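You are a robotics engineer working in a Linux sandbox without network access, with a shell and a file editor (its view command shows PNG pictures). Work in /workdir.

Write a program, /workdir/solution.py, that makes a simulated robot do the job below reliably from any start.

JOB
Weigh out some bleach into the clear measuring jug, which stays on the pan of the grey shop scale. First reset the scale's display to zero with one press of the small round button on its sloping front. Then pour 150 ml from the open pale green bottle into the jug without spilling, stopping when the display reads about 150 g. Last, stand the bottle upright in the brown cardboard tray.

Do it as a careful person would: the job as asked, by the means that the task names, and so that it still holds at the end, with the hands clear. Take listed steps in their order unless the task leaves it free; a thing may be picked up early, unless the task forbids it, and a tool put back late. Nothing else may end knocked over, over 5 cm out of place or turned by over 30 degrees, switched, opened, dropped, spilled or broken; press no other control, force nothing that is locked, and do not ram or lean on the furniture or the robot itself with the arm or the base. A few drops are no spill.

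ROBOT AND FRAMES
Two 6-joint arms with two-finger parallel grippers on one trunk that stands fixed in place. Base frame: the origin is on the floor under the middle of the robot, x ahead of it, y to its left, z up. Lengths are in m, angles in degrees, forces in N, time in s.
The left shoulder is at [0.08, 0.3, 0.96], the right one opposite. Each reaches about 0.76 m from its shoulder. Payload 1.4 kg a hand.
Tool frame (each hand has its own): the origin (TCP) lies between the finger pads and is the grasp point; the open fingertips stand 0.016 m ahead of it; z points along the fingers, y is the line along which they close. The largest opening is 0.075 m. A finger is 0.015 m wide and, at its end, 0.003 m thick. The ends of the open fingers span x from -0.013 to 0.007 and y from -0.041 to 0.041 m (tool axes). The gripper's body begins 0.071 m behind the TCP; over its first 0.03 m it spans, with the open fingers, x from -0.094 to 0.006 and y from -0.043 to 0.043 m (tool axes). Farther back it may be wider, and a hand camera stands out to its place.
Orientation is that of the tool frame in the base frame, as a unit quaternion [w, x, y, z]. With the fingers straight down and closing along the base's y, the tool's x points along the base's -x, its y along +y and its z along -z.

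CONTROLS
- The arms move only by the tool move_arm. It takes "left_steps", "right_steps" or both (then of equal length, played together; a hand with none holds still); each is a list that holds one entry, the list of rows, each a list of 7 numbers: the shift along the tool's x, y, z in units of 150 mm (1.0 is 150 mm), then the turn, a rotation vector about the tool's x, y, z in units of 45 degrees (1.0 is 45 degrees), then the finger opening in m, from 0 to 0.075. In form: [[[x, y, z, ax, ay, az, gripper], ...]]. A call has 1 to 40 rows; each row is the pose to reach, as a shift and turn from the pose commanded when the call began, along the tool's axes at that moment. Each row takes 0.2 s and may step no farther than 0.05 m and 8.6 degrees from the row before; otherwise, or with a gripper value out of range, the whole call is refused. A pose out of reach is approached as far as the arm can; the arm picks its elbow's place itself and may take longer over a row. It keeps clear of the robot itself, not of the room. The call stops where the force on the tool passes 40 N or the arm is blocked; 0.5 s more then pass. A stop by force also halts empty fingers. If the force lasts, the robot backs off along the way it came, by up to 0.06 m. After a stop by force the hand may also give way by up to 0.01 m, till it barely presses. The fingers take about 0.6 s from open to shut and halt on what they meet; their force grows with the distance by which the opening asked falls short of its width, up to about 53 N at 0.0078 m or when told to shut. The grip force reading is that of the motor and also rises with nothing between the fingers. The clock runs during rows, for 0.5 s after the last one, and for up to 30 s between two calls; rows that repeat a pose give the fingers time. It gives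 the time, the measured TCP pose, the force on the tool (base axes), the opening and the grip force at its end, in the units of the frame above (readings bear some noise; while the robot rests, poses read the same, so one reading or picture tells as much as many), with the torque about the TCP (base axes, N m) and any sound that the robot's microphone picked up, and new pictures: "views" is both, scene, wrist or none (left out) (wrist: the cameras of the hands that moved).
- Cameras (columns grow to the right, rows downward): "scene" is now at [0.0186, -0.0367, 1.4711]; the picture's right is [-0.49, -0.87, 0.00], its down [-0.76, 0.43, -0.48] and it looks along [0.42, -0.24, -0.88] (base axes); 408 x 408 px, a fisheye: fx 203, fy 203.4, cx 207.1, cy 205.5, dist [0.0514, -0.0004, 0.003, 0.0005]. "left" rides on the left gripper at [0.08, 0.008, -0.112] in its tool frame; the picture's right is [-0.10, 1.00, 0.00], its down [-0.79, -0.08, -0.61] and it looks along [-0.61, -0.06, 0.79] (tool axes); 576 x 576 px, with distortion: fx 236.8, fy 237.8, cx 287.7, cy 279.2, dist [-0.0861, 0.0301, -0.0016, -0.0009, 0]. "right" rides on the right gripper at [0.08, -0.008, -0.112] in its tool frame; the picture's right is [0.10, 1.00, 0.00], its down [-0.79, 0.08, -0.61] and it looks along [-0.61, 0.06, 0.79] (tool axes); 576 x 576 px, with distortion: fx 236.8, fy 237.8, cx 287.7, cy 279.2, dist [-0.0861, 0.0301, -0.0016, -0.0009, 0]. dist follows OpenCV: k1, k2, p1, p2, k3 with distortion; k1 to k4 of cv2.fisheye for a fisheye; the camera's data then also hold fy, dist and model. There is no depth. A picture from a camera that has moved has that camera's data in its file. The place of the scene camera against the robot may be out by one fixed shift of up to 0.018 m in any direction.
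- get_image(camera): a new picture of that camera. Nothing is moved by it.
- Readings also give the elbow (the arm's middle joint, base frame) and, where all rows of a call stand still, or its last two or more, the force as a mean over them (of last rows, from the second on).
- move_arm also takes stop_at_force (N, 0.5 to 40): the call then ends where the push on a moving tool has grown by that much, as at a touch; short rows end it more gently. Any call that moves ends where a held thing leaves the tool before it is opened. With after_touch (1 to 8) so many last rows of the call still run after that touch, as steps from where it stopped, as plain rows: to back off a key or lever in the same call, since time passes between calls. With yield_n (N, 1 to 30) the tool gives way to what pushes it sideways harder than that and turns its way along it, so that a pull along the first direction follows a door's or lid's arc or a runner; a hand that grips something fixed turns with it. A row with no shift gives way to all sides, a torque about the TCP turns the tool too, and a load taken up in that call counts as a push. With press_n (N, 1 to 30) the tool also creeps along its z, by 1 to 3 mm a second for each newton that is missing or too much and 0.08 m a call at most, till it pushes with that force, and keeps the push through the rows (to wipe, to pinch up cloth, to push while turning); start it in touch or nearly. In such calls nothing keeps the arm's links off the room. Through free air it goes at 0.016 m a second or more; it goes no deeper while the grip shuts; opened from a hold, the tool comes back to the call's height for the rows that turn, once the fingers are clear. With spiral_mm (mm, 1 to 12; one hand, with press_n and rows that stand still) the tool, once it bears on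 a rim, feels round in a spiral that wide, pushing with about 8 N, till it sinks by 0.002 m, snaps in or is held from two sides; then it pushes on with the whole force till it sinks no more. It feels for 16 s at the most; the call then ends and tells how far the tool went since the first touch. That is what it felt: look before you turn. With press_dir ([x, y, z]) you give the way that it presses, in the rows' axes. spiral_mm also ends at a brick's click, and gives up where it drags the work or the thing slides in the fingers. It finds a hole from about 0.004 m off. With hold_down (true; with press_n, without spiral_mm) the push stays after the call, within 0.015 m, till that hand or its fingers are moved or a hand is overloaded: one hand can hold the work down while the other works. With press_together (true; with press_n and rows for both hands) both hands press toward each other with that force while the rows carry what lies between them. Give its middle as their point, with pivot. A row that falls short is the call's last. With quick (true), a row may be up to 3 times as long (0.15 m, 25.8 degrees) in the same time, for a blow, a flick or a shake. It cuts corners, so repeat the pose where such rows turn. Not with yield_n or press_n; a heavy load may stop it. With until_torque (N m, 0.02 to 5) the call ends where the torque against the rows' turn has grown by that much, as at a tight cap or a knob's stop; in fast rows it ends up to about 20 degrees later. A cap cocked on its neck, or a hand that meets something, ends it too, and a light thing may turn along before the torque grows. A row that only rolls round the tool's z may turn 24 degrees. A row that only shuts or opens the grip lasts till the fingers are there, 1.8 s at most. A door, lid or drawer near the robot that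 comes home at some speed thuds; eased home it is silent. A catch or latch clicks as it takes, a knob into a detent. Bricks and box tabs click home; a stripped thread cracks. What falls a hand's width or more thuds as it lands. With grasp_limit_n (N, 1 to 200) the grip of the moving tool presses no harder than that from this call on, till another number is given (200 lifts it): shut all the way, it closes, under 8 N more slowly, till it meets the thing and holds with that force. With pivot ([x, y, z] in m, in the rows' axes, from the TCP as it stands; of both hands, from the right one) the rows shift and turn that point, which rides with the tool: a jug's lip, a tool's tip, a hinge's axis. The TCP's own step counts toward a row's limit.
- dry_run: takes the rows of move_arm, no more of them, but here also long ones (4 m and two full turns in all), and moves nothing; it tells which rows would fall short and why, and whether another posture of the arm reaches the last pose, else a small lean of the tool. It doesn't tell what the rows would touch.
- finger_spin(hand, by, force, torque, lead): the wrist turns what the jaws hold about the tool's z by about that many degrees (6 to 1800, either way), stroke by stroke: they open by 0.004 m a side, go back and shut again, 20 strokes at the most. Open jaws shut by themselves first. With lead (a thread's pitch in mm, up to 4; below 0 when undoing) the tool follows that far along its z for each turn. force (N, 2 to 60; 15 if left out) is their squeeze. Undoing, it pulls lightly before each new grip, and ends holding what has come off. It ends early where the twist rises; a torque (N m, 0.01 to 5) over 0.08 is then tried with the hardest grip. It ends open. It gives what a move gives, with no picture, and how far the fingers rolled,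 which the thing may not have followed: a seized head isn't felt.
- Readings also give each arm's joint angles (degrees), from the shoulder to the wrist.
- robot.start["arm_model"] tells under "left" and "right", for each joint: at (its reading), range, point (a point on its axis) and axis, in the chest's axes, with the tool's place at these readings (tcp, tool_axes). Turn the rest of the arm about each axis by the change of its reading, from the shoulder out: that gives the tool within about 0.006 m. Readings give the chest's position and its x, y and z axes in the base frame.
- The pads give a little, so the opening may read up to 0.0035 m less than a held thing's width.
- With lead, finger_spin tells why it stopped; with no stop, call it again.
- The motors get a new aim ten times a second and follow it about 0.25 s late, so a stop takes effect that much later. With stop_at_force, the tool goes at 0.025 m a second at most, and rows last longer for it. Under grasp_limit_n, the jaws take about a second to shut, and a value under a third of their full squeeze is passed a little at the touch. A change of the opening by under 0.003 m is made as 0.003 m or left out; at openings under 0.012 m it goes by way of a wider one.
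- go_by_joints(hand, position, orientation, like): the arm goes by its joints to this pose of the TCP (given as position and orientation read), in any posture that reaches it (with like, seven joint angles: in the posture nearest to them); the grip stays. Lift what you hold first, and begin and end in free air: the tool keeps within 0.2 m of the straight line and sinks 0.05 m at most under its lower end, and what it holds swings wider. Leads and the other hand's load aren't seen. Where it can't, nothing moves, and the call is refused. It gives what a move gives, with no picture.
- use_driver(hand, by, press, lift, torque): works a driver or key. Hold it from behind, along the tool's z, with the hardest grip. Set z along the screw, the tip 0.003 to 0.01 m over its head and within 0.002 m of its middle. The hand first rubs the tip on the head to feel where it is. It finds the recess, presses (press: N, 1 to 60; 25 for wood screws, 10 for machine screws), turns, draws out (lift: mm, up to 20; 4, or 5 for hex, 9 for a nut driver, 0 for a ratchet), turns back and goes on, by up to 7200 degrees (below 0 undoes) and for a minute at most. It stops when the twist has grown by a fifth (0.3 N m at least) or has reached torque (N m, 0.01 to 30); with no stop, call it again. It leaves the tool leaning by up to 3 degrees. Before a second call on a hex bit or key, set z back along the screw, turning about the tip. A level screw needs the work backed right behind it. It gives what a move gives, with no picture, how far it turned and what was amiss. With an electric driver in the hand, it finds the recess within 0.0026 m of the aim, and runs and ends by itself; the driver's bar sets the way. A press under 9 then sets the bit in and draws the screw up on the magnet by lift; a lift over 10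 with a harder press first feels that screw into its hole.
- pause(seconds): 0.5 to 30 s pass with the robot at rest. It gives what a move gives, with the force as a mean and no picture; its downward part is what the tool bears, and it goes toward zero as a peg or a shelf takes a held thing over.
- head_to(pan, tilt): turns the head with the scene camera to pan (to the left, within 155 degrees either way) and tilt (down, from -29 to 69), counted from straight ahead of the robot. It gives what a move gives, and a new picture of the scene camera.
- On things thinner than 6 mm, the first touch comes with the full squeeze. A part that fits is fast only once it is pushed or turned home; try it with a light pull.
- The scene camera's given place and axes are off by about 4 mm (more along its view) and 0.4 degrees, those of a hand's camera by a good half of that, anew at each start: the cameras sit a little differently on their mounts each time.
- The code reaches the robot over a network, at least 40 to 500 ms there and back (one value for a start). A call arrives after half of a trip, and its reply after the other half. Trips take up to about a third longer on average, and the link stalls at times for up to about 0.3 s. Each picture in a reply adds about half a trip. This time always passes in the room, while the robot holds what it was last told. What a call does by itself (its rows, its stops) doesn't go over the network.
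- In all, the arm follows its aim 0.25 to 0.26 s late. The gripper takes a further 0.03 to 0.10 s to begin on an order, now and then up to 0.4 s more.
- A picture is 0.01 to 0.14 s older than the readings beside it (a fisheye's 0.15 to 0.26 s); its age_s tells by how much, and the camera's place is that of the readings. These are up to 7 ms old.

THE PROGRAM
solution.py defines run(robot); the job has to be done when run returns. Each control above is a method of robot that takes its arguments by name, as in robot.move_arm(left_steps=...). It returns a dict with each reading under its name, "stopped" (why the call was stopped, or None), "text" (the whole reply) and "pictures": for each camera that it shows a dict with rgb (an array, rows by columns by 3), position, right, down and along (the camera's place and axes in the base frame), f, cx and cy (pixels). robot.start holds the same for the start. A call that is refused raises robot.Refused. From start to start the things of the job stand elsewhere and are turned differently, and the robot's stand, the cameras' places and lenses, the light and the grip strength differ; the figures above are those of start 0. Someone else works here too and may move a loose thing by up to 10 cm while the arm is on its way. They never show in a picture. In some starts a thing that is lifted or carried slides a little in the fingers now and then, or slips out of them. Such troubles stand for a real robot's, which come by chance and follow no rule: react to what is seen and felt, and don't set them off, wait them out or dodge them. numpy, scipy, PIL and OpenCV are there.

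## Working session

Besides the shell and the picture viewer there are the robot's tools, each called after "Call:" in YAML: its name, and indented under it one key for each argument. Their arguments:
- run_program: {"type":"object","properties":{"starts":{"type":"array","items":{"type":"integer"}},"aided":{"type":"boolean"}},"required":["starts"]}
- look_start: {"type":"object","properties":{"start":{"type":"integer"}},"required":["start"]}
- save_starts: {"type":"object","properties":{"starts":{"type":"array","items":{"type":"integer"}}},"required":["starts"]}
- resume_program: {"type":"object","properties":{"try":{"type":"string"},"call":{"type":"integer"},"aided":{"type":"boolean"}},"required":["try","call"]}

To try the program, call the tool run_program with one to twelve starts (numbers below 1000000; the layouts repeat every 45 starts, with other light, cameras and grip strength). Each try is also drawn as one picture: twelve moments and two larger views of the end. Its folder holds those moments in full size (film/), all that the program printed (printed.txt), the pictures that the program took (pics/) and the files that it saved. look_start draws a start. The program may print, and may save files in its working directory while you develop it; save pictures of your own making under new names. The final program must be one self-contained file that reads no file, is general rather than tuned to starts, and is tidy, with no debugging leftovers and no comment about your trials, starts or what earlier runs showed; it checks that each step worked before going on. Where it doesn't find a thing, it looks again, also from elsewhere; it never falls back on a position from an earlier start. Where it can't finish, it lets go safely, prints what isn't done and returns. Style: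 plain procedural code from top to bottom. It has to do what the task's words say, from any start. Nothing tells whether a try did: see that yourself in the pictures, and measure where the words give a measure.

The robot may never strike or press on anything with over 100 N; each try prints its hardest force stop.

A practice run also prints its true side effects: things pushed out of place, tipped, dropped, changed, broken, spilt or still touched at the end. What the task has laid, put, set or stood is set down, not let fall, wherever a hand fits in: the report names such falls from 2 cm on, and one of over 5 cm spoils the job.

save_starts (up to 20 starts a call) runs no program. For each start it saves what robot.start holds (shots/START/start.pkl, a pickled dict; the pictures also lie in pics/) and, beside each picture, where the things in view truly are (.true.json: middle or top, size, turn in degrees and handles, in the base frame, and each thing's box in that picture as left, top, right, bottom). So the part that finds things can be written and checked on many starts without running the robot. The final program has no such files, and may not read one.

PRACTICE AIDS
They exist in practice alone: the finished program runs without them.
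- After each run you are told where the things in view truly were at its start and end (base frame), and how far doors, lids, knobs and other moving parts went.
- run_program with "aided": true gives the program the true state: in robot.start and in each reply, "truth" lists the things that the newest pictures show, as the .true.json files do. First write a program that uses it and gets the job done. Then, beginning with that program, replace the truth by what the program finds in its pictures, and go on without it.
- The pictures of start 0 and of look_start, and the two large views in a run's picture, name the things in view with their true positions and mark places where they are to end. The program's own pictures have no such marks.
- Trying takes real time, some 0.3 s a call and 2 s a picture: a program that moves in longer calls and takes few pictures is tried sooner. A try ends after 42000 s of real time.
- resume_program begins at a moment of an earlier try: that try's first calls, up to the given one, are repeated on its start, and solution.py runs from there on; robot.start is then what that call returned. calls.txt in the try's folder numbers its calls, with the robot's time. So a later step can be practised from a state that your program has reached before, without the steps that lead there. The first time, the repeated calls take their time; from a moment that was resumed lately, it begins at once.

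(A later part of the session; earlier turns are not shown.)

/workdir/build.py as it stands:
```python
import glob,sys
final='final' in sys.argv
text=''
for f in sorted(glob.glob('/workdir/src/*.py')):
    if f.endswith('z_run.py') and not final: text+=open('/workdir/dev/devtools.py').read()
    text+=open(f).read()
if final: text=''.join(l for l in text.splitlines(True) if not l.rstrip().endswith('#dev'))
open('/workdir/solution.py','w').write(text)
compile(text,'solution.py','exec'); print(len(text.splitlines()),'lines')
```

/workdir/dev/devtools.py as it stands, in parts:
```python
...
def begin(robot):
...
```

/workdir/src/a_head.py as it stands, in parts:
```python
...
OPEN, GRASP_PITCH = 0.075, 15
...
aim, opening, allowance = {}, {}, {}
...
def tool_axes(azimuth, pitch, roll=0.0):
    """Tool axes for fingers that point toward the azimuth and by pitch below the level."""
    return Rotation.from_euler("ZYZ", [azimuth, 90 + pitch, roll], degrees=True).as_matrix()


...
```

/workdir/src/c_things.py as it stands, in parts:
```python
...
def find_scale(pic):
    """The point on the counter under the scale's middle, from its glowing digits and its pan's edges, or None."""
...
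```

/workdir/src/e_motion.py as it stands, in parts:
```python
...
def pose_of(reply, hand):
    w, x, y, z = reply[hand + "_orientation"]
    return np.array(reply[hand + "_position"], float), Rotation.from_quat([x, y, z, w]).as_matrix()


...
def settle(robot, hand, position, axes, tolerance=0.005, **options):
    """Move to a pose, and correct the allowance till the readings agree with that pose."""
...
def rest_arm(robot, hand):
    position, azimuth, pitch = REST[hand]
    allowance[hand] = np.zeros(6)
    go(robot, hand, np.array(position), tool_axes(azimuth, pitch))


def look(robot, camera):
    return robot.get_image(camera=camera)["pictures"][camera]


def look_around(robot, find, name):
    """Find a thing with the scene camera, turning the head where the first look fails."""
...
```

View /workdir/tmp/a.png

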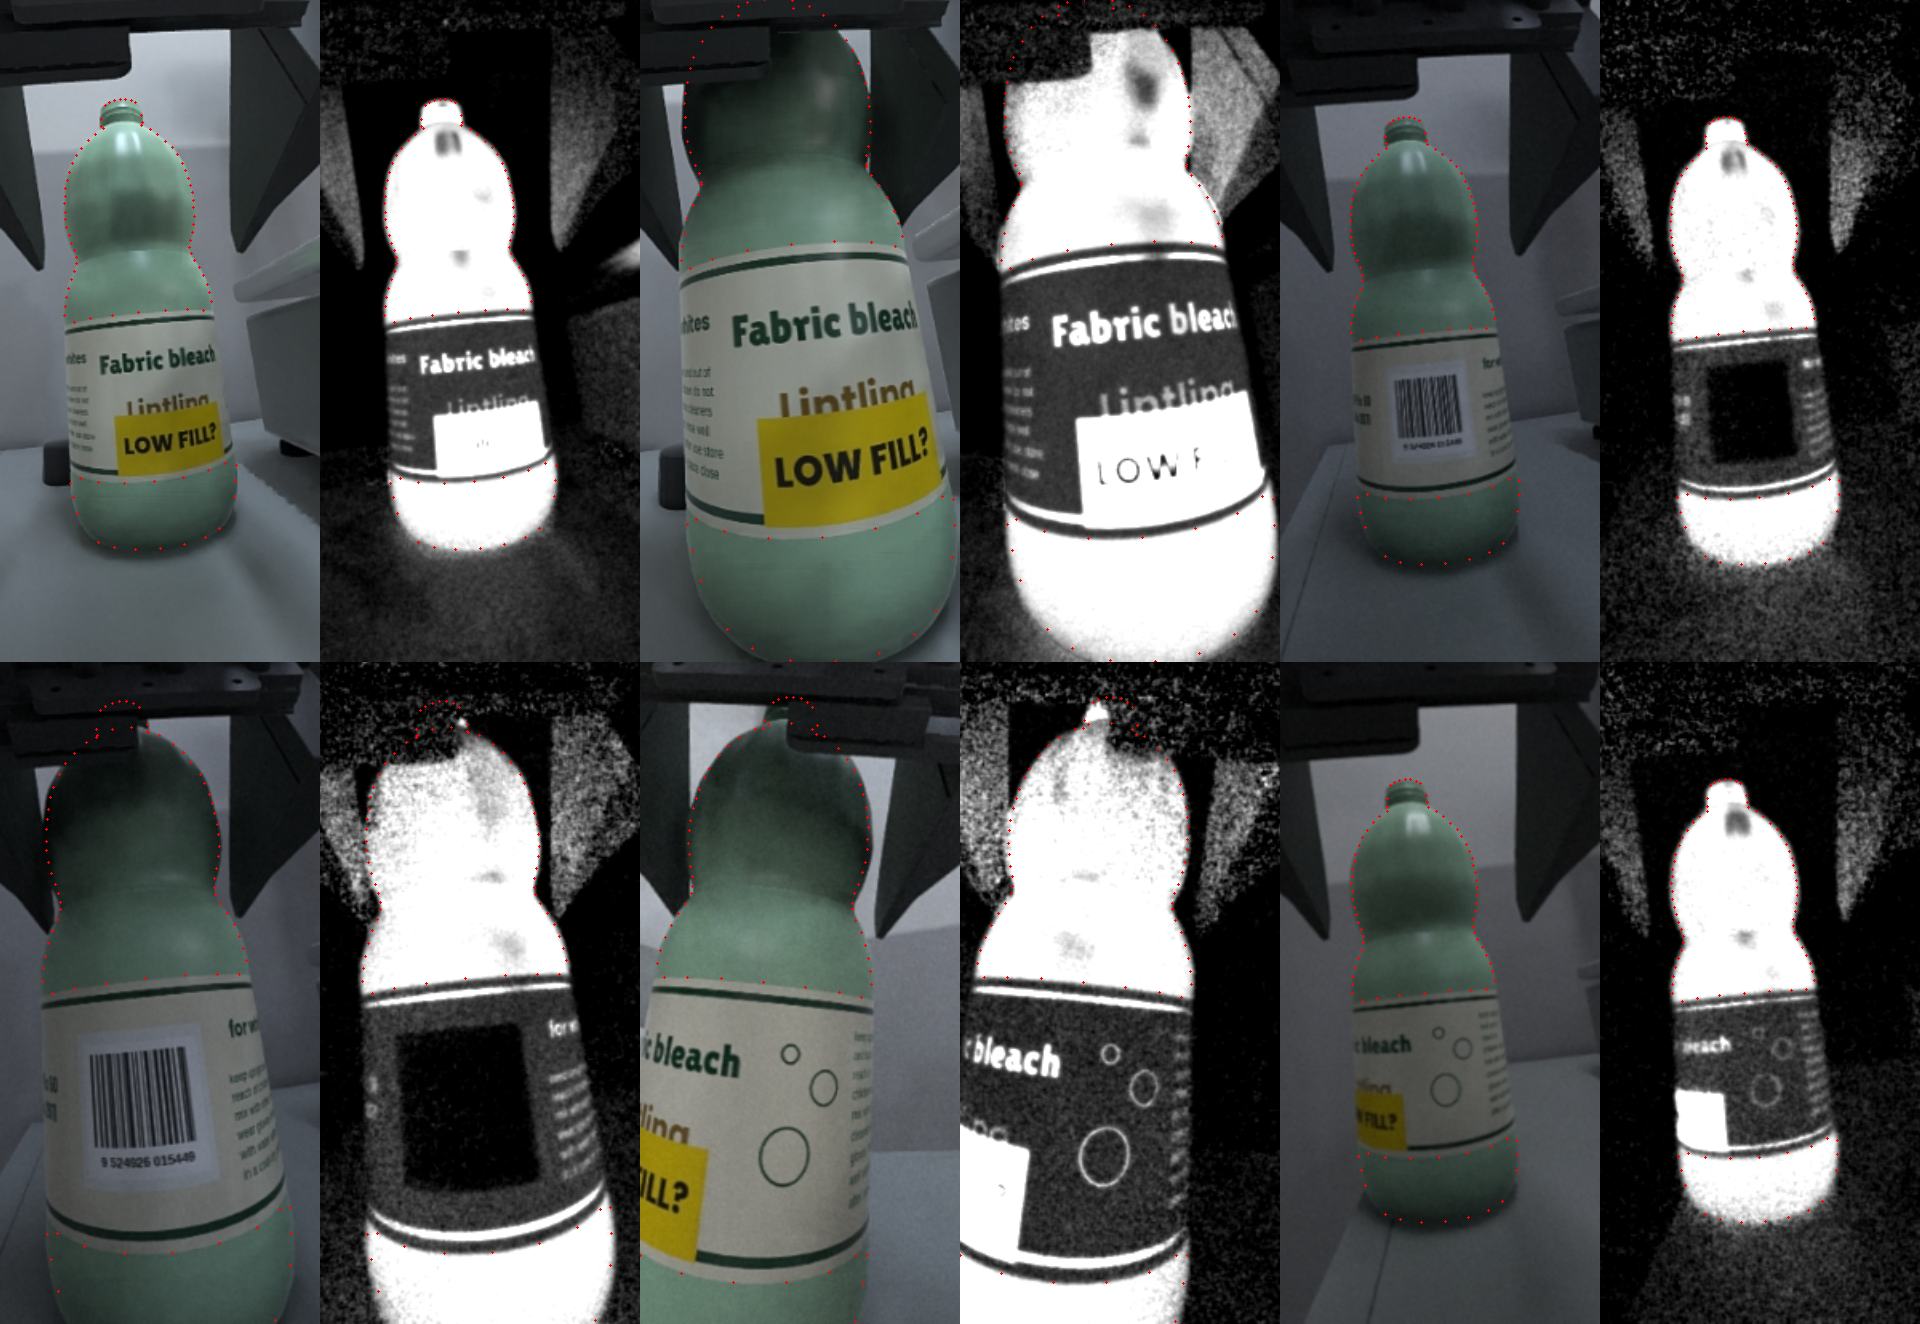

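View /workdir/tmp/b.png

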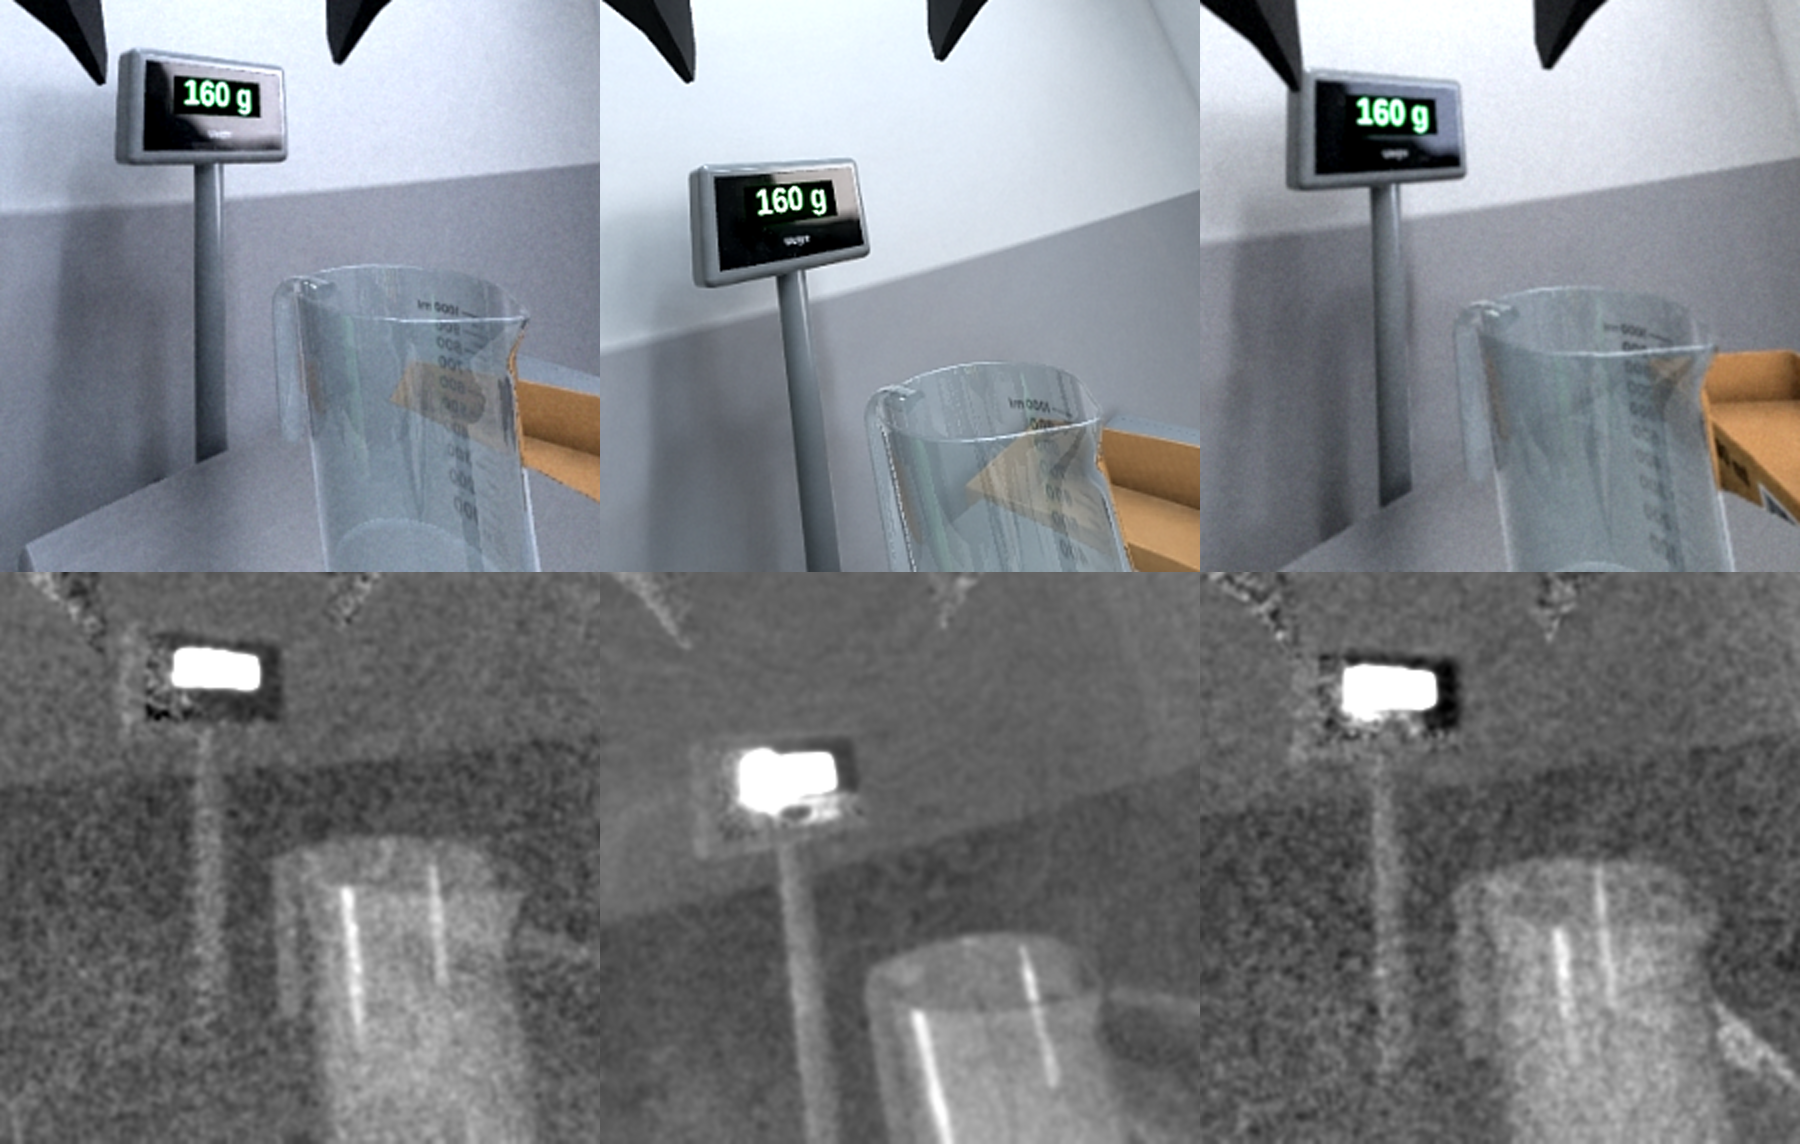

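```bash
cd /workdir && cp src/z_run.py tmp/z_run_011.py && cat > src/z_run.py <<'E'
def run(robot):
    begin(robot)  #dev
    for hand in ("left", "right"):
        aim[hand], opening[hand], allowance[hand] = pose_of(robot.start, hand), OPEN, np.zeros(6)
    rest_arm(robot, "left")
    scale = look_around(robot, lambda pic: find_scale(pic), "the scale")
    settle(robot, "left", scale + [-0.12, 0.17, 0.39], tool_axes(-35, 17), tolerance=0.01)
    look(robot, "left")
    settle(robot, "left", scale + [-0.13, 0.13, 0.41], tool_axes(-28, 22), tolerance=0.01)
    look(robot, "left")
E
python3 build.py
```

```text
533 lines
```

Call:
run_program:
  starts: [0,1,3,5,8,10,14,17,18,21,32,34]
  aided: true

```text
start 0: the program crashed; ended at 11 s after 5 calls; force stops 0; side effects: none; picture: runs/012_start0/film.png
truly, at the start (base frame, m): yellow-stickered bleach bottle middle [0.729, 0.174, 0.92], turned 111.0 degrees; measuring jug middle [0.675, -0.1, 0.997], turned 0.0 degrees; bleach tray middle [0.683, -0.47, 0.85], turned -179.0 degrees; shop scale middle [0.69, -0.1, 1.03], turned -90.0 degrees
truly, at the end (base frame, m): yellow-stickered bleach bottle middle [0.729, 0.174, 0.92], turned 111.0 degrees; measuring jug middle [0.675, -0.1, 0.997], turned 0.0 degrees; bleach tray middle [0.683, -0.47, 0.85], turned -179.0 degrees; shop scale middle [0.69, -0.1, 1.03], turned -90.0 degrees
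   TRUTH yellow-stickered bleach bottle [0.729, 0.174, 0.92] tilt 0 yaw 111.0
   TRUTH measuring jug [0.675, -0.1, 0.997] tilt 0 yaw 0.0
   TRUTH bleach tray [0.683, -0.47, 0.85] tilt 0 yaw -179.0
   TRUTH shop scale [0.69, -0.1, 1.03] tilt 0 yaw -90.0
1 l t 3.4 p [0.329 0.45  1.08 ] lag [-1.  0. -0.] [-0.1  0.4  0.1] al [0. 0. 0. 0. 0. 0.] F [4. 2. 4.] w 0.0749  
scale [ 0.6961 -0.0955  0.8187] 0.7710859775543213
3 l t 10.0 p [0.576 0.078 1.212] lag [-0.  3.  3.] [-0.3 -0.4  0.6] al [0. 0. 0. 0. 0. 0.] F [-6.  3. -6.] w 0.0749  
5 l t 11.4 p [0.564 0.047 1.235] lag [-3. 13.  6.] [-1.4 -2.5 -2. ] al [0. 0. 0. 0. 0. 0.] F [-0.  1.  1.] w 0.0749  [('left hand out of reach, approached as far as the arm can', 'row 3 (row 3: the arm is stretched; short by 0.013 m and 2.0 degrees)')]
Traceback (most recent call last):
  File "solution.py", line 532, in run
    settle(robot, "left", scale + [-0.13, 0.13, 0.41], tool_axes(-28, 22), tolerance=0.01)
    ~~~~~~^^^^^^^^^^^^^^^^^^^^^^^^^^^^^^^^^^^^^^^^^^^^^^^^^^^^^^^^^^^^^^^^^^^^^^^^^^^^^^^^
  File "solution.py", line 340, in settle
    reply = go(robot, hand, position, axes, **options)
  File "solution.py", line 330, in go
    return command(robot, hand, position + allowance[hand][:3], turn(allowance[hand][3:]) @ axes, **options)
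  File "solution.py", line 323, in command
    raise RuntimeError(f"the {hand} arm stopped: {trouble}")
RuntimeError: the left arm stopped: left hand out of reach, approached as far as the arm can

start 1: the program ran to its end; ended at 13 s after 6 calls; force stops 0; side effects: none; picture: runs/012_start1/film.png
truly, at the start (base frame, m): shop scale tare button middle [0.496, -0.11, 0.884], slid to -0.0 (shut 0.0, open 0.002); yellow-stickered bleach bottle middle [0.524, 0.272, 0.92], turned -5.0 degrees; measuring jug middle [0.625, -0.05, 0.997], turned 0.0 degrees; tray top [0.656, -0.409, 0.824], turned -10.0 degrees; bleach tray middle [0.656, -0.409, 0.85], turned -10.0 degrees; shop scale middle [0.64, -0.05, 1.03], turned -90.0 degrees
truly, at the end (base frame, m): shop scale tare button middle [0.496, -0.11, 0.884], slid to -0.0 (shut 0.0, open 0.002); yellow-stickered bleach bottle middle [0.524, 0.272, 0.92], turned -5.0 degrees; measuring jug middle [0.625, -0.05, 0.997], turned 0.0 degrees; tray top [0.656, -0.409, 0.824], turned -10.0 degrees; bleach tray middle [0.656, -0.409, 0.85], turned -10.0 degrees; shop scale middle [0.64, -0.05, 1.03], turned -90.0 degrees
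truly, parts that move: shop scale tare button slides from 0 (shut) to 2 (open) mm: -0 at the start, -0 to -0 on the way, -0 at the end
   TRUTH shop scale tare button [0.496, -0.11, 0.884] tilt None yaw None
   TRUTH yellow-stickered bleach bottle [0.524, 0.272, 0.92] tilt 0 yaw -5.0
   TRUTH measuring jug [0.625, -0.05, 0.997] tilt 0 yaw 0.0
   TRUTH bleach tray [0.656, -0.409, 0.85] tilt 0 yaw -10.0
   TRUTH shop scale [0.64, -0.05, 1.03] tilt 0 yaw -90.0
1 l t 3.5 p [0.33  0.448 1.074] lag [-1. -2. -6.] [-0.3  1.3 -0.3] al [0. 0. 0. 0. 0. 0.] F [ 1. -0. -1.] w 0.0749  
scale [ 0.6537 -0.0467  0.8225] 0.7887527585029602
3 l t 10.2 p [0.534 0.125 1.215] lag [-0.  2.  3.] [-0.4 -0.4  0.3] al [0. 0. 0. 0. 0. 0.] F [ 2. -0.  2.] w 0.0749  
5 l t 12.0 p [0.523 0.085 1.236] lag [-1.  1.  3.] [-0.  -0.6 -0.1] al [0. 0. 0. 0. 0. 0.] F [-2.  2. -3.] w 0.0749

start 3: the program ran to its end; ended at 11 s after 6 calls; force stops 0; side effects: none; picture: runs/012_start3/film.png
truly, at the start (base frame, m): shop scale tare button middle [0.496, -0.11, 0.884], slid to -0.0 (shut 0.0, open 0.002); yellow-stickered bleach bottle middle [0.582, 0.165, 0.92], turned -82.0 degrees; measuring jug middle [0.625, -0.05, 0.997], turned 0.0 degrees; bleach tray middle [0.649, -0.454, 0.85], turned -169.0 degrees; shop scale middle [0.64, -0.05, 1.03], turned -90.0 degrees
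truly, at the end (base frame, m): shop scale tare button middle [0.496, -0.11, 0.884], slid to -0.0 (shut 0.0, open 0.002); yellow-stickered bleach bottle middle [0.582, 0.165, 0.92], turned -82.0 degrees; measuring jug middle [0.625, -0.05, 0.997], turned 0.0 degrees; tray top [0.649, -0.454, 0.824], turned -169.0 degrees; bleach tray middle [0.649, -0.454, 0.85], turned -169.0 degrees; shop scale middle [0.64, -0.05, 1.03], turned -90.0 degrees
truly, parts that move: shop scale tare button slides from 0 (shut) to 2 (open) mm: -0 at the start, -0 to -0 on the way, -0 at the end
   TRUTH shop scale tare button [0.496, -0.11, 0.884] tilt None yaw None
   TRUTH yellow-stickered bleach bottle [0.582, 0.165, 0.92] tilt 0 yaw -82.0
   TRUTH measuring jug [0.625, -0.05, 0.997] tilt 0 yaw 0.0
   TRUTH bleach tray [0.649, -0.454, 0.85] tilt 0 yaw -169.0
   TRUTH shop scale [0.64, -0.05, 1.03] tilt 0 yaw -90.0
1 l t 3.4 p [0.33  0.449 1.079] lag [ 0. -1. -1.] [-0.1  0.6  0.1] al [0. 0. 0. 0. 0. 0.] F [2. 1. 1.] w 0.075  
scale [ 0.6361 -0.0644  0.8137] 0.8191107869148254
3 l t 9.4 p [0.515 0.108 1.203] lag [-2.  2. -1.] [0.  0.3 0.5] al [0. 0. 0. 0. 0. 0.] F [-4.  2. -4.] w 0.075  
5 l t 10.9 p [0.506 0.067 1.225] lag [-1.  1.  2.] [-0.1 -0.3 -0.1] al [0. 0. 0. 0. 0. 0.] F [-1.  2. -2.] w 0.075

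start 5: the program ran to its end; ended at 12 s after 6 calls; force stops 0; side effects: none; picture: runs/012_start5/film.png
truly, at the start (base frame, m): shop scale tare button middle [0.546, -0.06, 0.884], slid to -0.0 (shut 0.0, open 0.002); yellow-stickered bleach bottle middle [0.717, 0.233, 0.92], turned 95.0 degrees; measuring jug middle [0.675, 0.0, 0.997], turned 0.0 degrees; bleach tray middle [0.703, -0.468, 0.85], turned -113.0 degrees; shop scale middle [0.69, 0.0, 1.03], turned -90.0 degrees
truly, at the end (base frame, m): shop scale tare button middle [0.546, -0.06, 0.884], slid to -0.0 (shut 0.0, open 0.002); yellow-stickered bleach bottle middle [0.717, 0.233, 0.92], turned 95.0 degrees; measuring jug middle [0.675, 0.0, 0.997], turned 0.0 degrees; tray top [0.703, -0.468, 0.824], turned -113.0 degrees; bleach tray middle [0.703, -0.468, 0.85], turned -113.0 degrees; shop scale middle [0.69, 0.0, 1.03], turned -90.0 degrees
truly, parts that move: shop scale tare button slides from 0 (shut) to 2 (open) mm: -0 at the start, -0 to -0 on the way, -0 at the end
   TRUTH shop scale tare button [0.546, -0.06, 0.884] tilt None yaw None
   TRUTH yellow-stickered bleach bottle [0.717, 0.233, 0.92] tilt 0 yaw 95.0
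   TRUTH measuring jug [0.675, 0.0, 0.997] tilt 0 yaw 0.0
   TRUTH bleach tray [0.703, -0.468, 0.85] tilt 0 yaw -113.0
   TRUTH shop scale [0.69, 0.0, 1.03] tilt 0 yaw -90.0
1 l t 3.5 p [0.33  0.449 1.079] lag [ 0. -1. -1.] [ 0.   0.4 -0.1] al [0. 0. 0. 0. 0. 0.] F [1. 1. 4.] w 0.075  
scale [0.6756 0.0026 0.8165] 0.812461006641388
3 l t 9.5 p [0.555 0.176 1.209] lag [-0.  3.  2.] [-0.2 -0.3  0.5] al [0. 0. 0. 0. 0. 0.] F [-8.  1. -7.] w 0.075  
5 l t 11.2 p [0.544 0.135 1.23 ] lag [-1.  2.  3.] [ 0.1 -0.9 -0.1] al [0. 0. 0. 0. 0. 0.] F [-6.  3. -7.] w 0.075

start 8: the program ran to its end; ended at 12 s after 6 calls; force stops 0; side effects: none; picture: runs/012_start8/film.png
truly, at the start (base frame, m): shop scale tare button middle [0.546, -0.06, 0.884], slid to -0.0 (shut 0.0, open 0.002); yellow-stickered bleach bottle middle [0.641, 0.303, 0.92], turned 148.0 degrees; measuring jug middle [0.675, 0.0, 0.997], turned 0.0 degrees; bleach tray middle [0.786, -0.405, 0.85], turned -71.0 degrees; shop scale middle [0.69, 0.0, 1.03], turned -90.0 degrees
truly, at the end (base frame, m): shop scale tare button middle [0.546, -0.06, 0.884], slid to -0.0 (shut 0.0, open 0.002); yellow-stickered bleach bottle middle [0.641, 0.303, 0.92], turned 148.0 degrees; measuring jug middle [0.675, 0.0, 0.997], turned 0.0 degrees; tray top [0.786, -0.405, 0.824], turned -71.0 degrees; shop scale middle [0.69, 0.0, 1.03], turned -90.0 degrees; bleach tray middle [0.786, -0.405, 0.85], turned -71.0 degrees
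truly, parts that move: shop scale tare button slides from 0 (shut) to 2 (open) mm: -0 at the start, -0 to -0 on the way, -0 at the end
   TRUTH shop scale tare button [0.546, -0.06, 0.884] tilt None yaw None
   TRUTH yellow-stickered bleach bottle [0.641, 0.303, 0.92] tilt 0 yaw 148.0
   TRUTH measuring jug [0.675, 0.0, 0.997] tilt 0 yaw 0.0
   TRUTH bleach tray [0.786, -0.405, 0.85] tilt 0 yaw -71.0
   TRUTH shop scale [0.69, 0.0, 1.03] tilt 0 yaw -90.0
1 l t 3.4 p [0.33  0.45  1.078] lag [-0.  0. -2.] [-0.2  0.7  0.1] al [0. 0. 0. 0. 0. 0.] F [ 1. -2. -1.] w 0.0751  
scale [ 0.6849 -0.0029  0.8245] 0.8386449933052063
3 l t 9.4 p [0.565 0.171 1.217] lag [0. 4. 2.] [-0.4 -0.1  0.7] al [0. 0. 0. 0. 0. 0.] F [-3.  0. -2.] w 0.0751  
5 l t 11.2 p [0.554 0.129 1.237] lag [-1.  2.  3.] [-0.1 -0.6 -0.2] al [0. 0. 0. 0. 0. 0.] F [ -9.   3. -10.] w 0.0751

start 10: the program crashed; ended at 12 s after 5 calls; force stops 0; side effects: none; picture: runs/012_start10/film.png
truly, at the start (base frame, m): yellow-stickered bleach bottle middle [0.662, 0.141, 0.92], turned 161.0 degrees; measuring jug middle [0.675, -0.1, 0.997], turned 0.0 degrees; bleach tray middle [0.645, -0.528, 0.85], turned 81.0 degrees; shop scale middle [0.69, -0.1, 1.03], turned -90.0 degrees
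truly, at the end (base frame, m): yellow-stickered bleach bottle middle [0.662, 0.141, 0.92], turned 161.0 degrees; measuring jug middle [0.675, -0.1, 0.997], turned 0.0 degrees; tray top [0.645, -0.528, 0.824], turned 81.0 degrees; bleach tray middle [0.645, -0.528, 0.85], turned 81.0 degrees; shop scale middle [0.69, -0.1, 1.03], turned -90.0 degrees
   TRUTH yellow-stickered bleach bottle [0.662, 0.141, 0.92] tilt 0 yaw 161.0
   TRUTH measuring jug [0.675, -0.1, 0.997] tilt 0 yaw 0.0
   TRUTH bleach tray [0.645, -0.528, 0.85] tilt 0 yaw 81.0
   TRUTH shop scale [0.69, -0.1, 1.03] tilt 0 yaw -90.0
1 l t 3.5 p [0.33  0.45  1.079] lag [ 1. -0. -1.] [-0.1  0.5 -0. ] al [0. 0. 0. 0. 0. 0.] F [ 0. -1. -0.] w 0.075  
scale [ 0.6993 -0.1034  0.819 ] 0.7752466142177582
3 l t 10.4 p [0.58  0.07  1.212] lag [1. 3. 3.] [-0.4 -0.6  0.8] al [0. 0. 0. 0. 0. 0.] F [-6.  2. -5.] w 0.075  
5 l t 11.9 p [0.572 0.043 1.226] lag [ 3. 16. -3.] [-1.2 -2.4 -2.9] al [0. 0. 0. 0. 0. 0.] F [-0.  1.  1.] w 0.075  [('left hand out of reach, approached as far as the arm can', 'row 2 (row 2: the arm is stretched; short by 0.006 m and 1.0 degrees)')]
Traceback (most recent call last):
  File "solution.py", line 532, in run
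    settle(robot, "left", scale + [-0.13, 0.13, 0.41], tool_axes(-28, 22), tolerance=0.01)
    ~~~~~~^^^^^^^^^^^^^^^^^^^^^^^^^^^^^^^^^^^^^^^^^^^^^^^^^^^^^^^^^^^^^^^^^^^^^^^^^^^^^^^^
  File "solution.py", line 340, in settle
    reply = go(robot, hand, position, axes, **options)
  File "solution.py", line 330, in go
    return command(robot, hand, position + allowance[hand][:3], turn(allowance[hand][3:]) @ axes, **options)
  File "solution.py", line 323, in command
    raise RuntimeError(f"the {hand} arm stopped: {trouble}")
RuntimeError: the left arm stopped: left hand out of reach, approached as far as the arm can

start 14: the program ran to its end; ended at 12 s after 6 calls; force stops 0; side effects: none; picture: runs/012_start14/film.png
truly, at the start (base frame, m): yellow-stickered bleach bottle middle [0.578, 0.193, 0.92], turned -105.0 degrees; measuring jug middle [0.625, -0.1, 0.997], turned 0.0 degrees; bleach tray middle [0.601, -0.525, 0.85], turned 88.0 degrees; shop scale middle [0.64, -0.1, 1.03], turned -90.0 degrees; bleach cap middle [0.8, 0.17, 0.83], turned 0.0 degrees
truly, at the end (base frame, m): yellow-stickered bleach bottle middle [0.578, 0.193, 0.92], turned -105.0 degrees; measuring jug middle [0.625, -0.1, 0.997], turned 0.0 degrees; tray top [0.601, -0.525, 0.824], turned 88.0 degrees; bleach tray middle [0.601, -0.525, 0.85], turned 88.0 degrees; shop scale middle [0.64, -0.1, 1.03], turned -90.0 degrees
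   TRUTH yellow-stickered bleach bottle [0.578, 0.193, 0.92] tilt 0 yaw -105.0
   TRUTH measuring jug [0.625, -0.1, 0.997] tilt 0 yaw 0.0
   TRUTH bleach tray [0.601, -0.525, 0.85] tilt 0 yaw 88.0
   TRUTH shop scale [0.64, -0.1, 1.03] tilt 0 yaw -90.0
   TRUTH bleach cap [0.8, 0.17, 0.83] tilt 0 yaw 0.0
1 l t 3.4 p [0.33  0.451 1.08 ] lag [ 0.  1. -0.] [ 0.1  0.6 -0.1] al [0. 0. 0. 0. 0. 0.] F [ 2. -0.  3.] w 0.075  
scale [ 0.6427 -0.0886  0.8193] 0.7956939697265625
3 l t 9.8 p [0.523 0.084 1.21 ] lag [0. 3. 1.] [-0.3  0.   0.8] al [0. 0. 0. 0. 0. 0.] F [-4.  2. -4.] w 0.075  
5 l t 11.4 p [0.513 0.044 1.232] lag [0. 3. 3.] [-0.  -0.5 -0.3] al [0. 0. 0. 0. 0. 0.] F [-7.  5. -9.] w 0.075

start 17: the program crashed; ended at 11 s after 5 calls; force stops 0; side effects: none; picture: runs/012_start17/film.png
truly, at the start (base frame, m): shop scale tare button middle [0.546, -0.16, 0.884], slid to -0.0 (shut 0.0, open 0.002); yellow-stickered bleach bottle middle [0.586, 0.21, 0.92], turned 79.0 degrees; measuring jug middle [0.675, -0.1, 0.997], turned 0.0 degrees; shop scale middle [0.69, -0.1, 1.03], turned -90.0 degrees; bleach tray middle [0.74, -0.454, 0.85], turned 131.0 degrees
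truly, at the end (base frame, m): shop scale tare button middle [0.546, -0.16, 0.884], slid to -0.0 (shut 0.0, open 0.002); yellow-stickered bleach bottle middle [0.586, 0.21, 0.92], turned 79.0 degrees; measuring jug middle [0.675, -0.1, 0.997], turned 0.0 degrees; tray top [0.74, -0.454, 0.824], turned 131.0 degrees; shop scale middle [0.69, -0.1, 1.03], turned -90.0 degrees; bleach tray middle [0.74, -0.454, 0.85], turned 131.0 degrees
truly, parts that move: shop scale tare button slides from 0 (shut) to 2 (open) mm: -0 at the start, -0 to -0 on the way, -0 at the end
   TRUTH shop scale tare button [0.546, -0.16, 0.884] tilt None yaw None
   TRUTH yellow-stickered bleach bottle [0.586, 0.21, 0.92] tilt 0 yaw 79.0
   TRUTH measuring jug [0.675, -0.1, 0.997] tilt 0 yaw 0.0
   TRUTH shop scale [0.69, -0.1, 1.03] tilt 0 yaw -90.0
   TRUTH bleach tray [0.74, -0.454, 0.85] tilt 0 yaw 131.0
1 l t 3.4 p [0.329 0.45  1.079] lag [-1. -0. -1.] [-0.1  0.8 -0.1] al [0. 0. 0. 0. 0. 0.] F [ 0. -1.  1.] w 0.0751  
scale [ 0.6982 -0.1075  0.8187] 0.8047610521316528
3 l t 9.9 p [0.579 0.066 1.213] lag [1. 3. 5.] [-0.3 -0.5  0.6] al [0. 0. 0. 0. 0. 0.] F [-7.  3. -6.] w 0.0751  
5 l t 11.1 p [0.571 0.038 1.225] lag [ 3. 15. -3.] [-1.2 -2.6 -2.9] al [0. 0. 0. 0. 0. 0.] F [-3.  3. -1.] w 0.0751  [('left hand out of reach, approached as far as the arm can', 'row 2 (row 2: the arm is stretched; short by 0.005 m and 1.0 degrees)')]
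Traceback (most recent call last):
  File "solution.py", line 532, in run
    settle(robot, "left", scale + [-0.13, 0.13, 0.41], tool_axes(-28, 22), tolerance=0.01)
    ~~~~~~^^^^^^^^^^^^^^^^^^^^^^^^^^^^^^^^^^^^^^^^^^^^^^^^^^^^^^^^^^^^^^^^^^^^^^^^^^^^^^^^
  File "solution.py", line 340, in settle
    reply = go(robot, hand, position, axes, **options)
  File "solution.py", line 330, in go
    return command(robot, hand, position + allowance[hand][:3], turn(allowance[hand][3:]) @ axes, **options)
  File "solution.py", line 323, in command
    raise RuntimeError(f"the {hand} arm stopped: {trouble}")
RuntimeError: the left arm stopped: left hand out of reach, approached as far as the arm can

start 18: the program ran to its end; ended at 10 s after 6 calls; force stops 0; side effects: none; picture: runs/012_start18/film.png
truly, at the start (base frame, m): shop scale tare button middle [0.496, -0.06, 0.884], slid to -0.0 (shut 0.0, open 0.002); yellow-stickered bleach bottle middle [0.502, 0.318, 0.92], turned -169.0 degrees; measuring jug middle [0.625, 0.0, 0.997], turned 0.0 degrees; tray top [0.701, -0.391, 0.824], turned -77.0 degrees; bleach tray middle [0.701, -0.391, 0.85], turned -77.0 degrees; shop scale middle [0.64, 0.0, 1.03], turned -90.0 degrees; right grey cupboard door middle [0.457, -0.399, 0.451], turned to 0.0 degrees (shut 0.0, open 108.0)
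truly, at the end (base frame, m): shop scale tare button middle [0.496, -0.06, 0.884], slid to -0.0 (shut 0.0, open 0.002); yellow-stickered bleach bottle middle [0.502, 0.318, 0.92], turned -169.0 degrees; measuring jug middle [0.625, 0.0, 0.997], turned 0.0 degrees; tray top [0.701, -0.391, 0.824], turned -77.0 degrees; bleach tray middle [0.701, -0.391, 0.85], turned -77.0 degrees; shop scale middle [0.64, 0.0, 1.03], turned -90.0 degrees; right grey cupboard door middle [0.457, -0.399, 0.451], turned to 0.0 degrees (shut 0.0, open 108.0)
truly, parts that move: shop scale tare button slides from 0 (shut) to 2 (open) mm: -0 at the start, -0 to -0 on the way, -0 at the end; right grey cupboard door turns from 0 (shut) to 108 (open) degrees: 0 at the start, 0 to 0 on the way, 0 at the end
   TRUTH shop scale tare button [0.496, -0.06, 0.884] tilt None yaw None
   TRUTH yellow-stickered bleach bottle [0.502, 0.318, 0.92] tilt 0 yaw -169.0
   TRUTH measuring jug [0.625, 0.0, 0.997] tilt 0 yaw 0.0
   TRUTH bleach tray [0.701, -0.391, 0.85] tilt 0 yaw -77.0
   TRUTH shop scale [0.64, 0.0, 1.03] tilt 0 yaw -90.0
   TRUTH right grey cupboard door [0.457, -0.399, 0.451] tilt None yaw None
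1 l t 3.4 p [0.329 0.45  1.076] lag [-1. -0. -4.] [-0.3  1.  -0.2] al [0. 0. 0. 0. 0. 0.] F [3. 0. 2.] w 0.075  
scale [0.628  0.0054 0.8269] 0.8285877704620361
3 l t 8.8 p [0.504 0.178 1.217] lag [-4.  3.  0.] [-0.1  0.1  0.5] al [0. 0. 0. 0. 0. 0.] F [-4.  2. -4.] w 0.075  
5 l t 10.2 p [0.496 0.137 1.239] lag [-2.  2.  2.] [-0.1 -0.7 -0. ] al [0. 0. 0. 0. 0. 0.] F [-6.  3. -9.] w 0.075

start 21: the program ran to its end; ended at 12 s after 6 calls; force stops 0; side effects: none; picture: runs/012_start21/film.png
truly, at the start (base frame, m): yellow-stickered bleach bottle middle [0.53, 0.133, 0.92], turned 122.0 degrees; measuring jug middle [0.625, -0.1, 0.997], turned 0.0 degrees; shop scale middle [0.64, -0.1, 1.03], turned -90.0 degrees; bleach tray middle [0.696, -0.547, 0.85], turned 90.0 degrees; bleach cap middle [0.8, 0.17, 0.83], turned 0.0 degrees
truly, at the end (base frame, m): yellow-stickered bleach bottle middle [0.53, 0.133, 0.92], turned 122.0 degrees; measuring jug middle [0.625, -0.1, 0.997], turned 0.0 degrees; tray top [0.696, -0.547, 0.824], turned 90.0 degrees; shop scale middle [0.64, -0.1, 1.03], turned -90.0 degrees; bleach tray middle [0.696, -0.547, 0.85], turned 90.0 degrees
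   TRUTH yellow-stickered bleach bottle [0.53, 0.133, 0.92] tilt 0 yaw 122.0
   TRUTH measuring jug [0.625, -0.1, 0.997] tilt 0 yaw 0.0
   TRUTH shop scale [0.64, -0.1, 1.03] tilt 0 yaw -90.0
   TRUTH bleach tray [0.696, -0.547, 0.85] tilt 0 yaw 90.0
   TRUTH bleach cap [0.8, 0.17, 0.83] tilt 0 yaw 0.0
1 l t 3.4 p [0.33  0.45  1.079] lag [ 1. -1. -1.] [-0.2  0.5 -0.3] al [0. 0. 0. 0. 0. 0.] F [ 2. -0.  2.] w 0.0752  
scale [ 0.6428 -0.1033  0.8172] 0.8143237233161926
3 l t 9.8 p [0.522 0.07  1.208] lag [-1.  3.  1.] [-0.5 -0.2  0.5] al [0. 0. 0. 0. 0. 0.] F [-5.  3. -4.] w 0.0752  
5 l t 11.4 p [0.512 0.028 1.232] lag [-0.  1.  5.] [-0.4 -0.8 -0.5] al [0. 0. 0. 0. 0. 0.] F [-2.  1. -2.] w 0.0752

start 32: the program crashed; ended at 13 s after 5 calls; force stops 0; side effects: none; picture: runs/012_start32/film.png
truly, at the start (base frame, m): yellow-stickered bleach bottle middle [0.773, 0.168, 0.92], turned 105.0 degrees; measuring jug middle [0.675, -0.1, 0.997], turned 0.0 degrees; bleach tray middle [0.682, -0.496, 0.85], turned -141.0 degrees; shop scale middle [0.69, -0.1, 1.03], turned -90.0 degrees
truly, at the end (base frame, m): yellow-stickered bleach bottle middle [0.773, 0.168, 0.92], turned 105.0 degrees; measuring jug middle [0.675, -0.1, 0.997], turned 0.0 degrees; bleach tray middle [0.682, -0.496, 0.85], turned -141.0 degrees; shop scale middle [0.69, -0.1, 1.03], turned -90.0 degrees
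   TRUTH yellow-stickered bleach bottle [0.773, 0.168, 0.92] tilt 0 yaw 105.0
   TRUTH measuring jug [0.675, -0.1, 0.997] tilt 0 yaw 0.0
   TRUTH bleach tray [0.682, -0.496, 0.85] tilt 0 yaw -141.0
   TRUTH shop scale [0.69, -0.1, 1.03] tilt 0 yaw -90.0
1 l t 3.5 p [0.329 0.45  1.079] lag [-1.  1. -1.] [-0.1  0.6  0.2] al [0. 0. 0. 0. 0. 0.] F [ 1. -0.  2.] w 0.0749  
scale [ 0.6896 -0.0924  0.8248] 0.8039857029914856
3 l t 10.8 p [0.568 0.079 1.219] lag [-1.  2.  4.] [-0.2 -0.5  0.5] al [0. 0. 0. 0. 0. 0.] F [ 4. -1.  4.] w 0.0749  
5 l t 13.0 p [0.56  0.049 1.232] lag [ 1. 12. -3.] [-0.9 -1.6 -2.1] al [0. 0. 0. 0. 0. 0.] F [ 3. -1.  2.] w 0.0749  [('left hand out of reach, approached as far as the arm can', 'row 3 (row 3: the arm is stretched; short by 0.012 m and 2.0 degrees)')]
Traceback (most recent call last):
  File "solution.py", line 532, in run
    settle(robot, "left", scale + [-0.13, 0.13, 0.41], tool_axes(-28, 22), tolerance=0.01)
    ~~~~~~^^^^^^^^^^^^^^^^^^^^^^^^^^^^^^^^^^^^^^^^^^^^^^^^^^^^^^^^^^^^^^^^^^^^^^^^^^^^^^^^
  File "solution.py", line 340, in settle
    reply = go(robot, hand, position, axes, **options)
  File "solution.py", line 330, in go
    return command(robot, hand, position + allowance[hand][:3], turn(allowance[hand][3:]) @ axes, **options)
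  File "solution.py", line 323, in command
    raise RuntimeError(f"the {hand} arm stopped: {trouble}")
RuntimeError: the left arm stopped: left hand out of reach, approached as far as the arm can

start 34: the program ran to its end; ended at 10 s after 6 calls; force stops 0; side effects: none; picture: runs/012_start34/film.png
truly, at the start (base frame, m): shop scale tare button middle [0.496, -0.01, 0.884], slid to -0.0 (shut 0.0, open 0.002); yellow-stickered bleach bottle middle [0.539, 0.333, 0.92], turned -98.0 degrees; measuring jug middle [0.625, 0.05, 0.997], turned 0.0 degrees; tray top [0.704, -0.373, 0.824], turned 27.0 degrees; bleach tray middle [0.704, -0.373, 0.85], turned 27.0 degrees; shop scale middle [0.64, 0.05, 1.03], turned -90.0 degrees; right grey cupboard door middle [0.457, -0.349, 0.451], turned to 0.0 degrees (shut 0.0, open 108.0)
truly, at the end (base frame, m): shop scale tare button middle [0.496, -0.01, 0.884], slid to -0.0 (shut 0.0, open 0.002); yellow-stickered bleach bottle middle [0.539, 0.333, 0.92], turned -98.0 degrees; measuring jug middle [0.625, 0.05, 0.997], turned 0.0 degrees; tray top [0.704, -0.373, 0.824], turned 27.0 degrees; bleach tray middle [0.704, -0.373, 0.85], turned 27.0 degrees; shop scale middle [0.64, 0.05, 1.03], turned -90.0 degrees; right grey cupboard door middle [0.457, -0.349, 0.451], turned to 0.0 degrees (shut 0.0, open 108.0)
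truly, parts that move: shop scale tare button slides from 0 (shut) to 2 (open) mm: -0 at the start, -0 to -0 on the way, -0 at the end; right grey cupboard door turns from 0 (shut) to 108 (open) degrees: 0 at the start, 0 to 0 on the way, 0 at the end
   TRUTH shop scale tare button [0.496, -0.01, 0.884] tilt None yaw None
   TRUTH yellow-stickered bleach bottle [0.539, 0.333, 0.92] tilt 0 yaw -98.0
   TRUTH measuring jug [0.625, 0.05, 0.997] tilt 0 yaw 0.0
   TRUTH bleach tray [0.704, -0.373, 0.85] tilt 0 yaw 27.0
   TRUTH shop scale [0.64, 0.05, 1.03] tilt 0 yaw -90.0
   TRUTH right grey cupboard door [0.457, -0.349, 0.451] tilt None yaw None
1 l t 3.4 p [0.328 0.45  1.08 ] lag [-2.  0. -0.] [0.2 0.4 0.2] al [0. 0. 0. 0. 0. 0.] F [2. 1. 4.] w 0.0749  
scale [0.6413 0.0354 0.8212] 0.7895289421081543
3 l t 8.7 p [0.521 0.208 1.211] lag [-1.  3. -0.] [0.  0.  0.7] al [0. 0. 0. 0. 0. 0.] F [-2. -0.  0.] w 0.0749  
5 l t 10.2 p [0.51  0.166 1.233] lag [-1.  0.  2.] [ 0.3 -0.6 -0.4] al [0. 0. 0. 0. 0. 0.] F [-6.  2. -8.] w 0.0749
```

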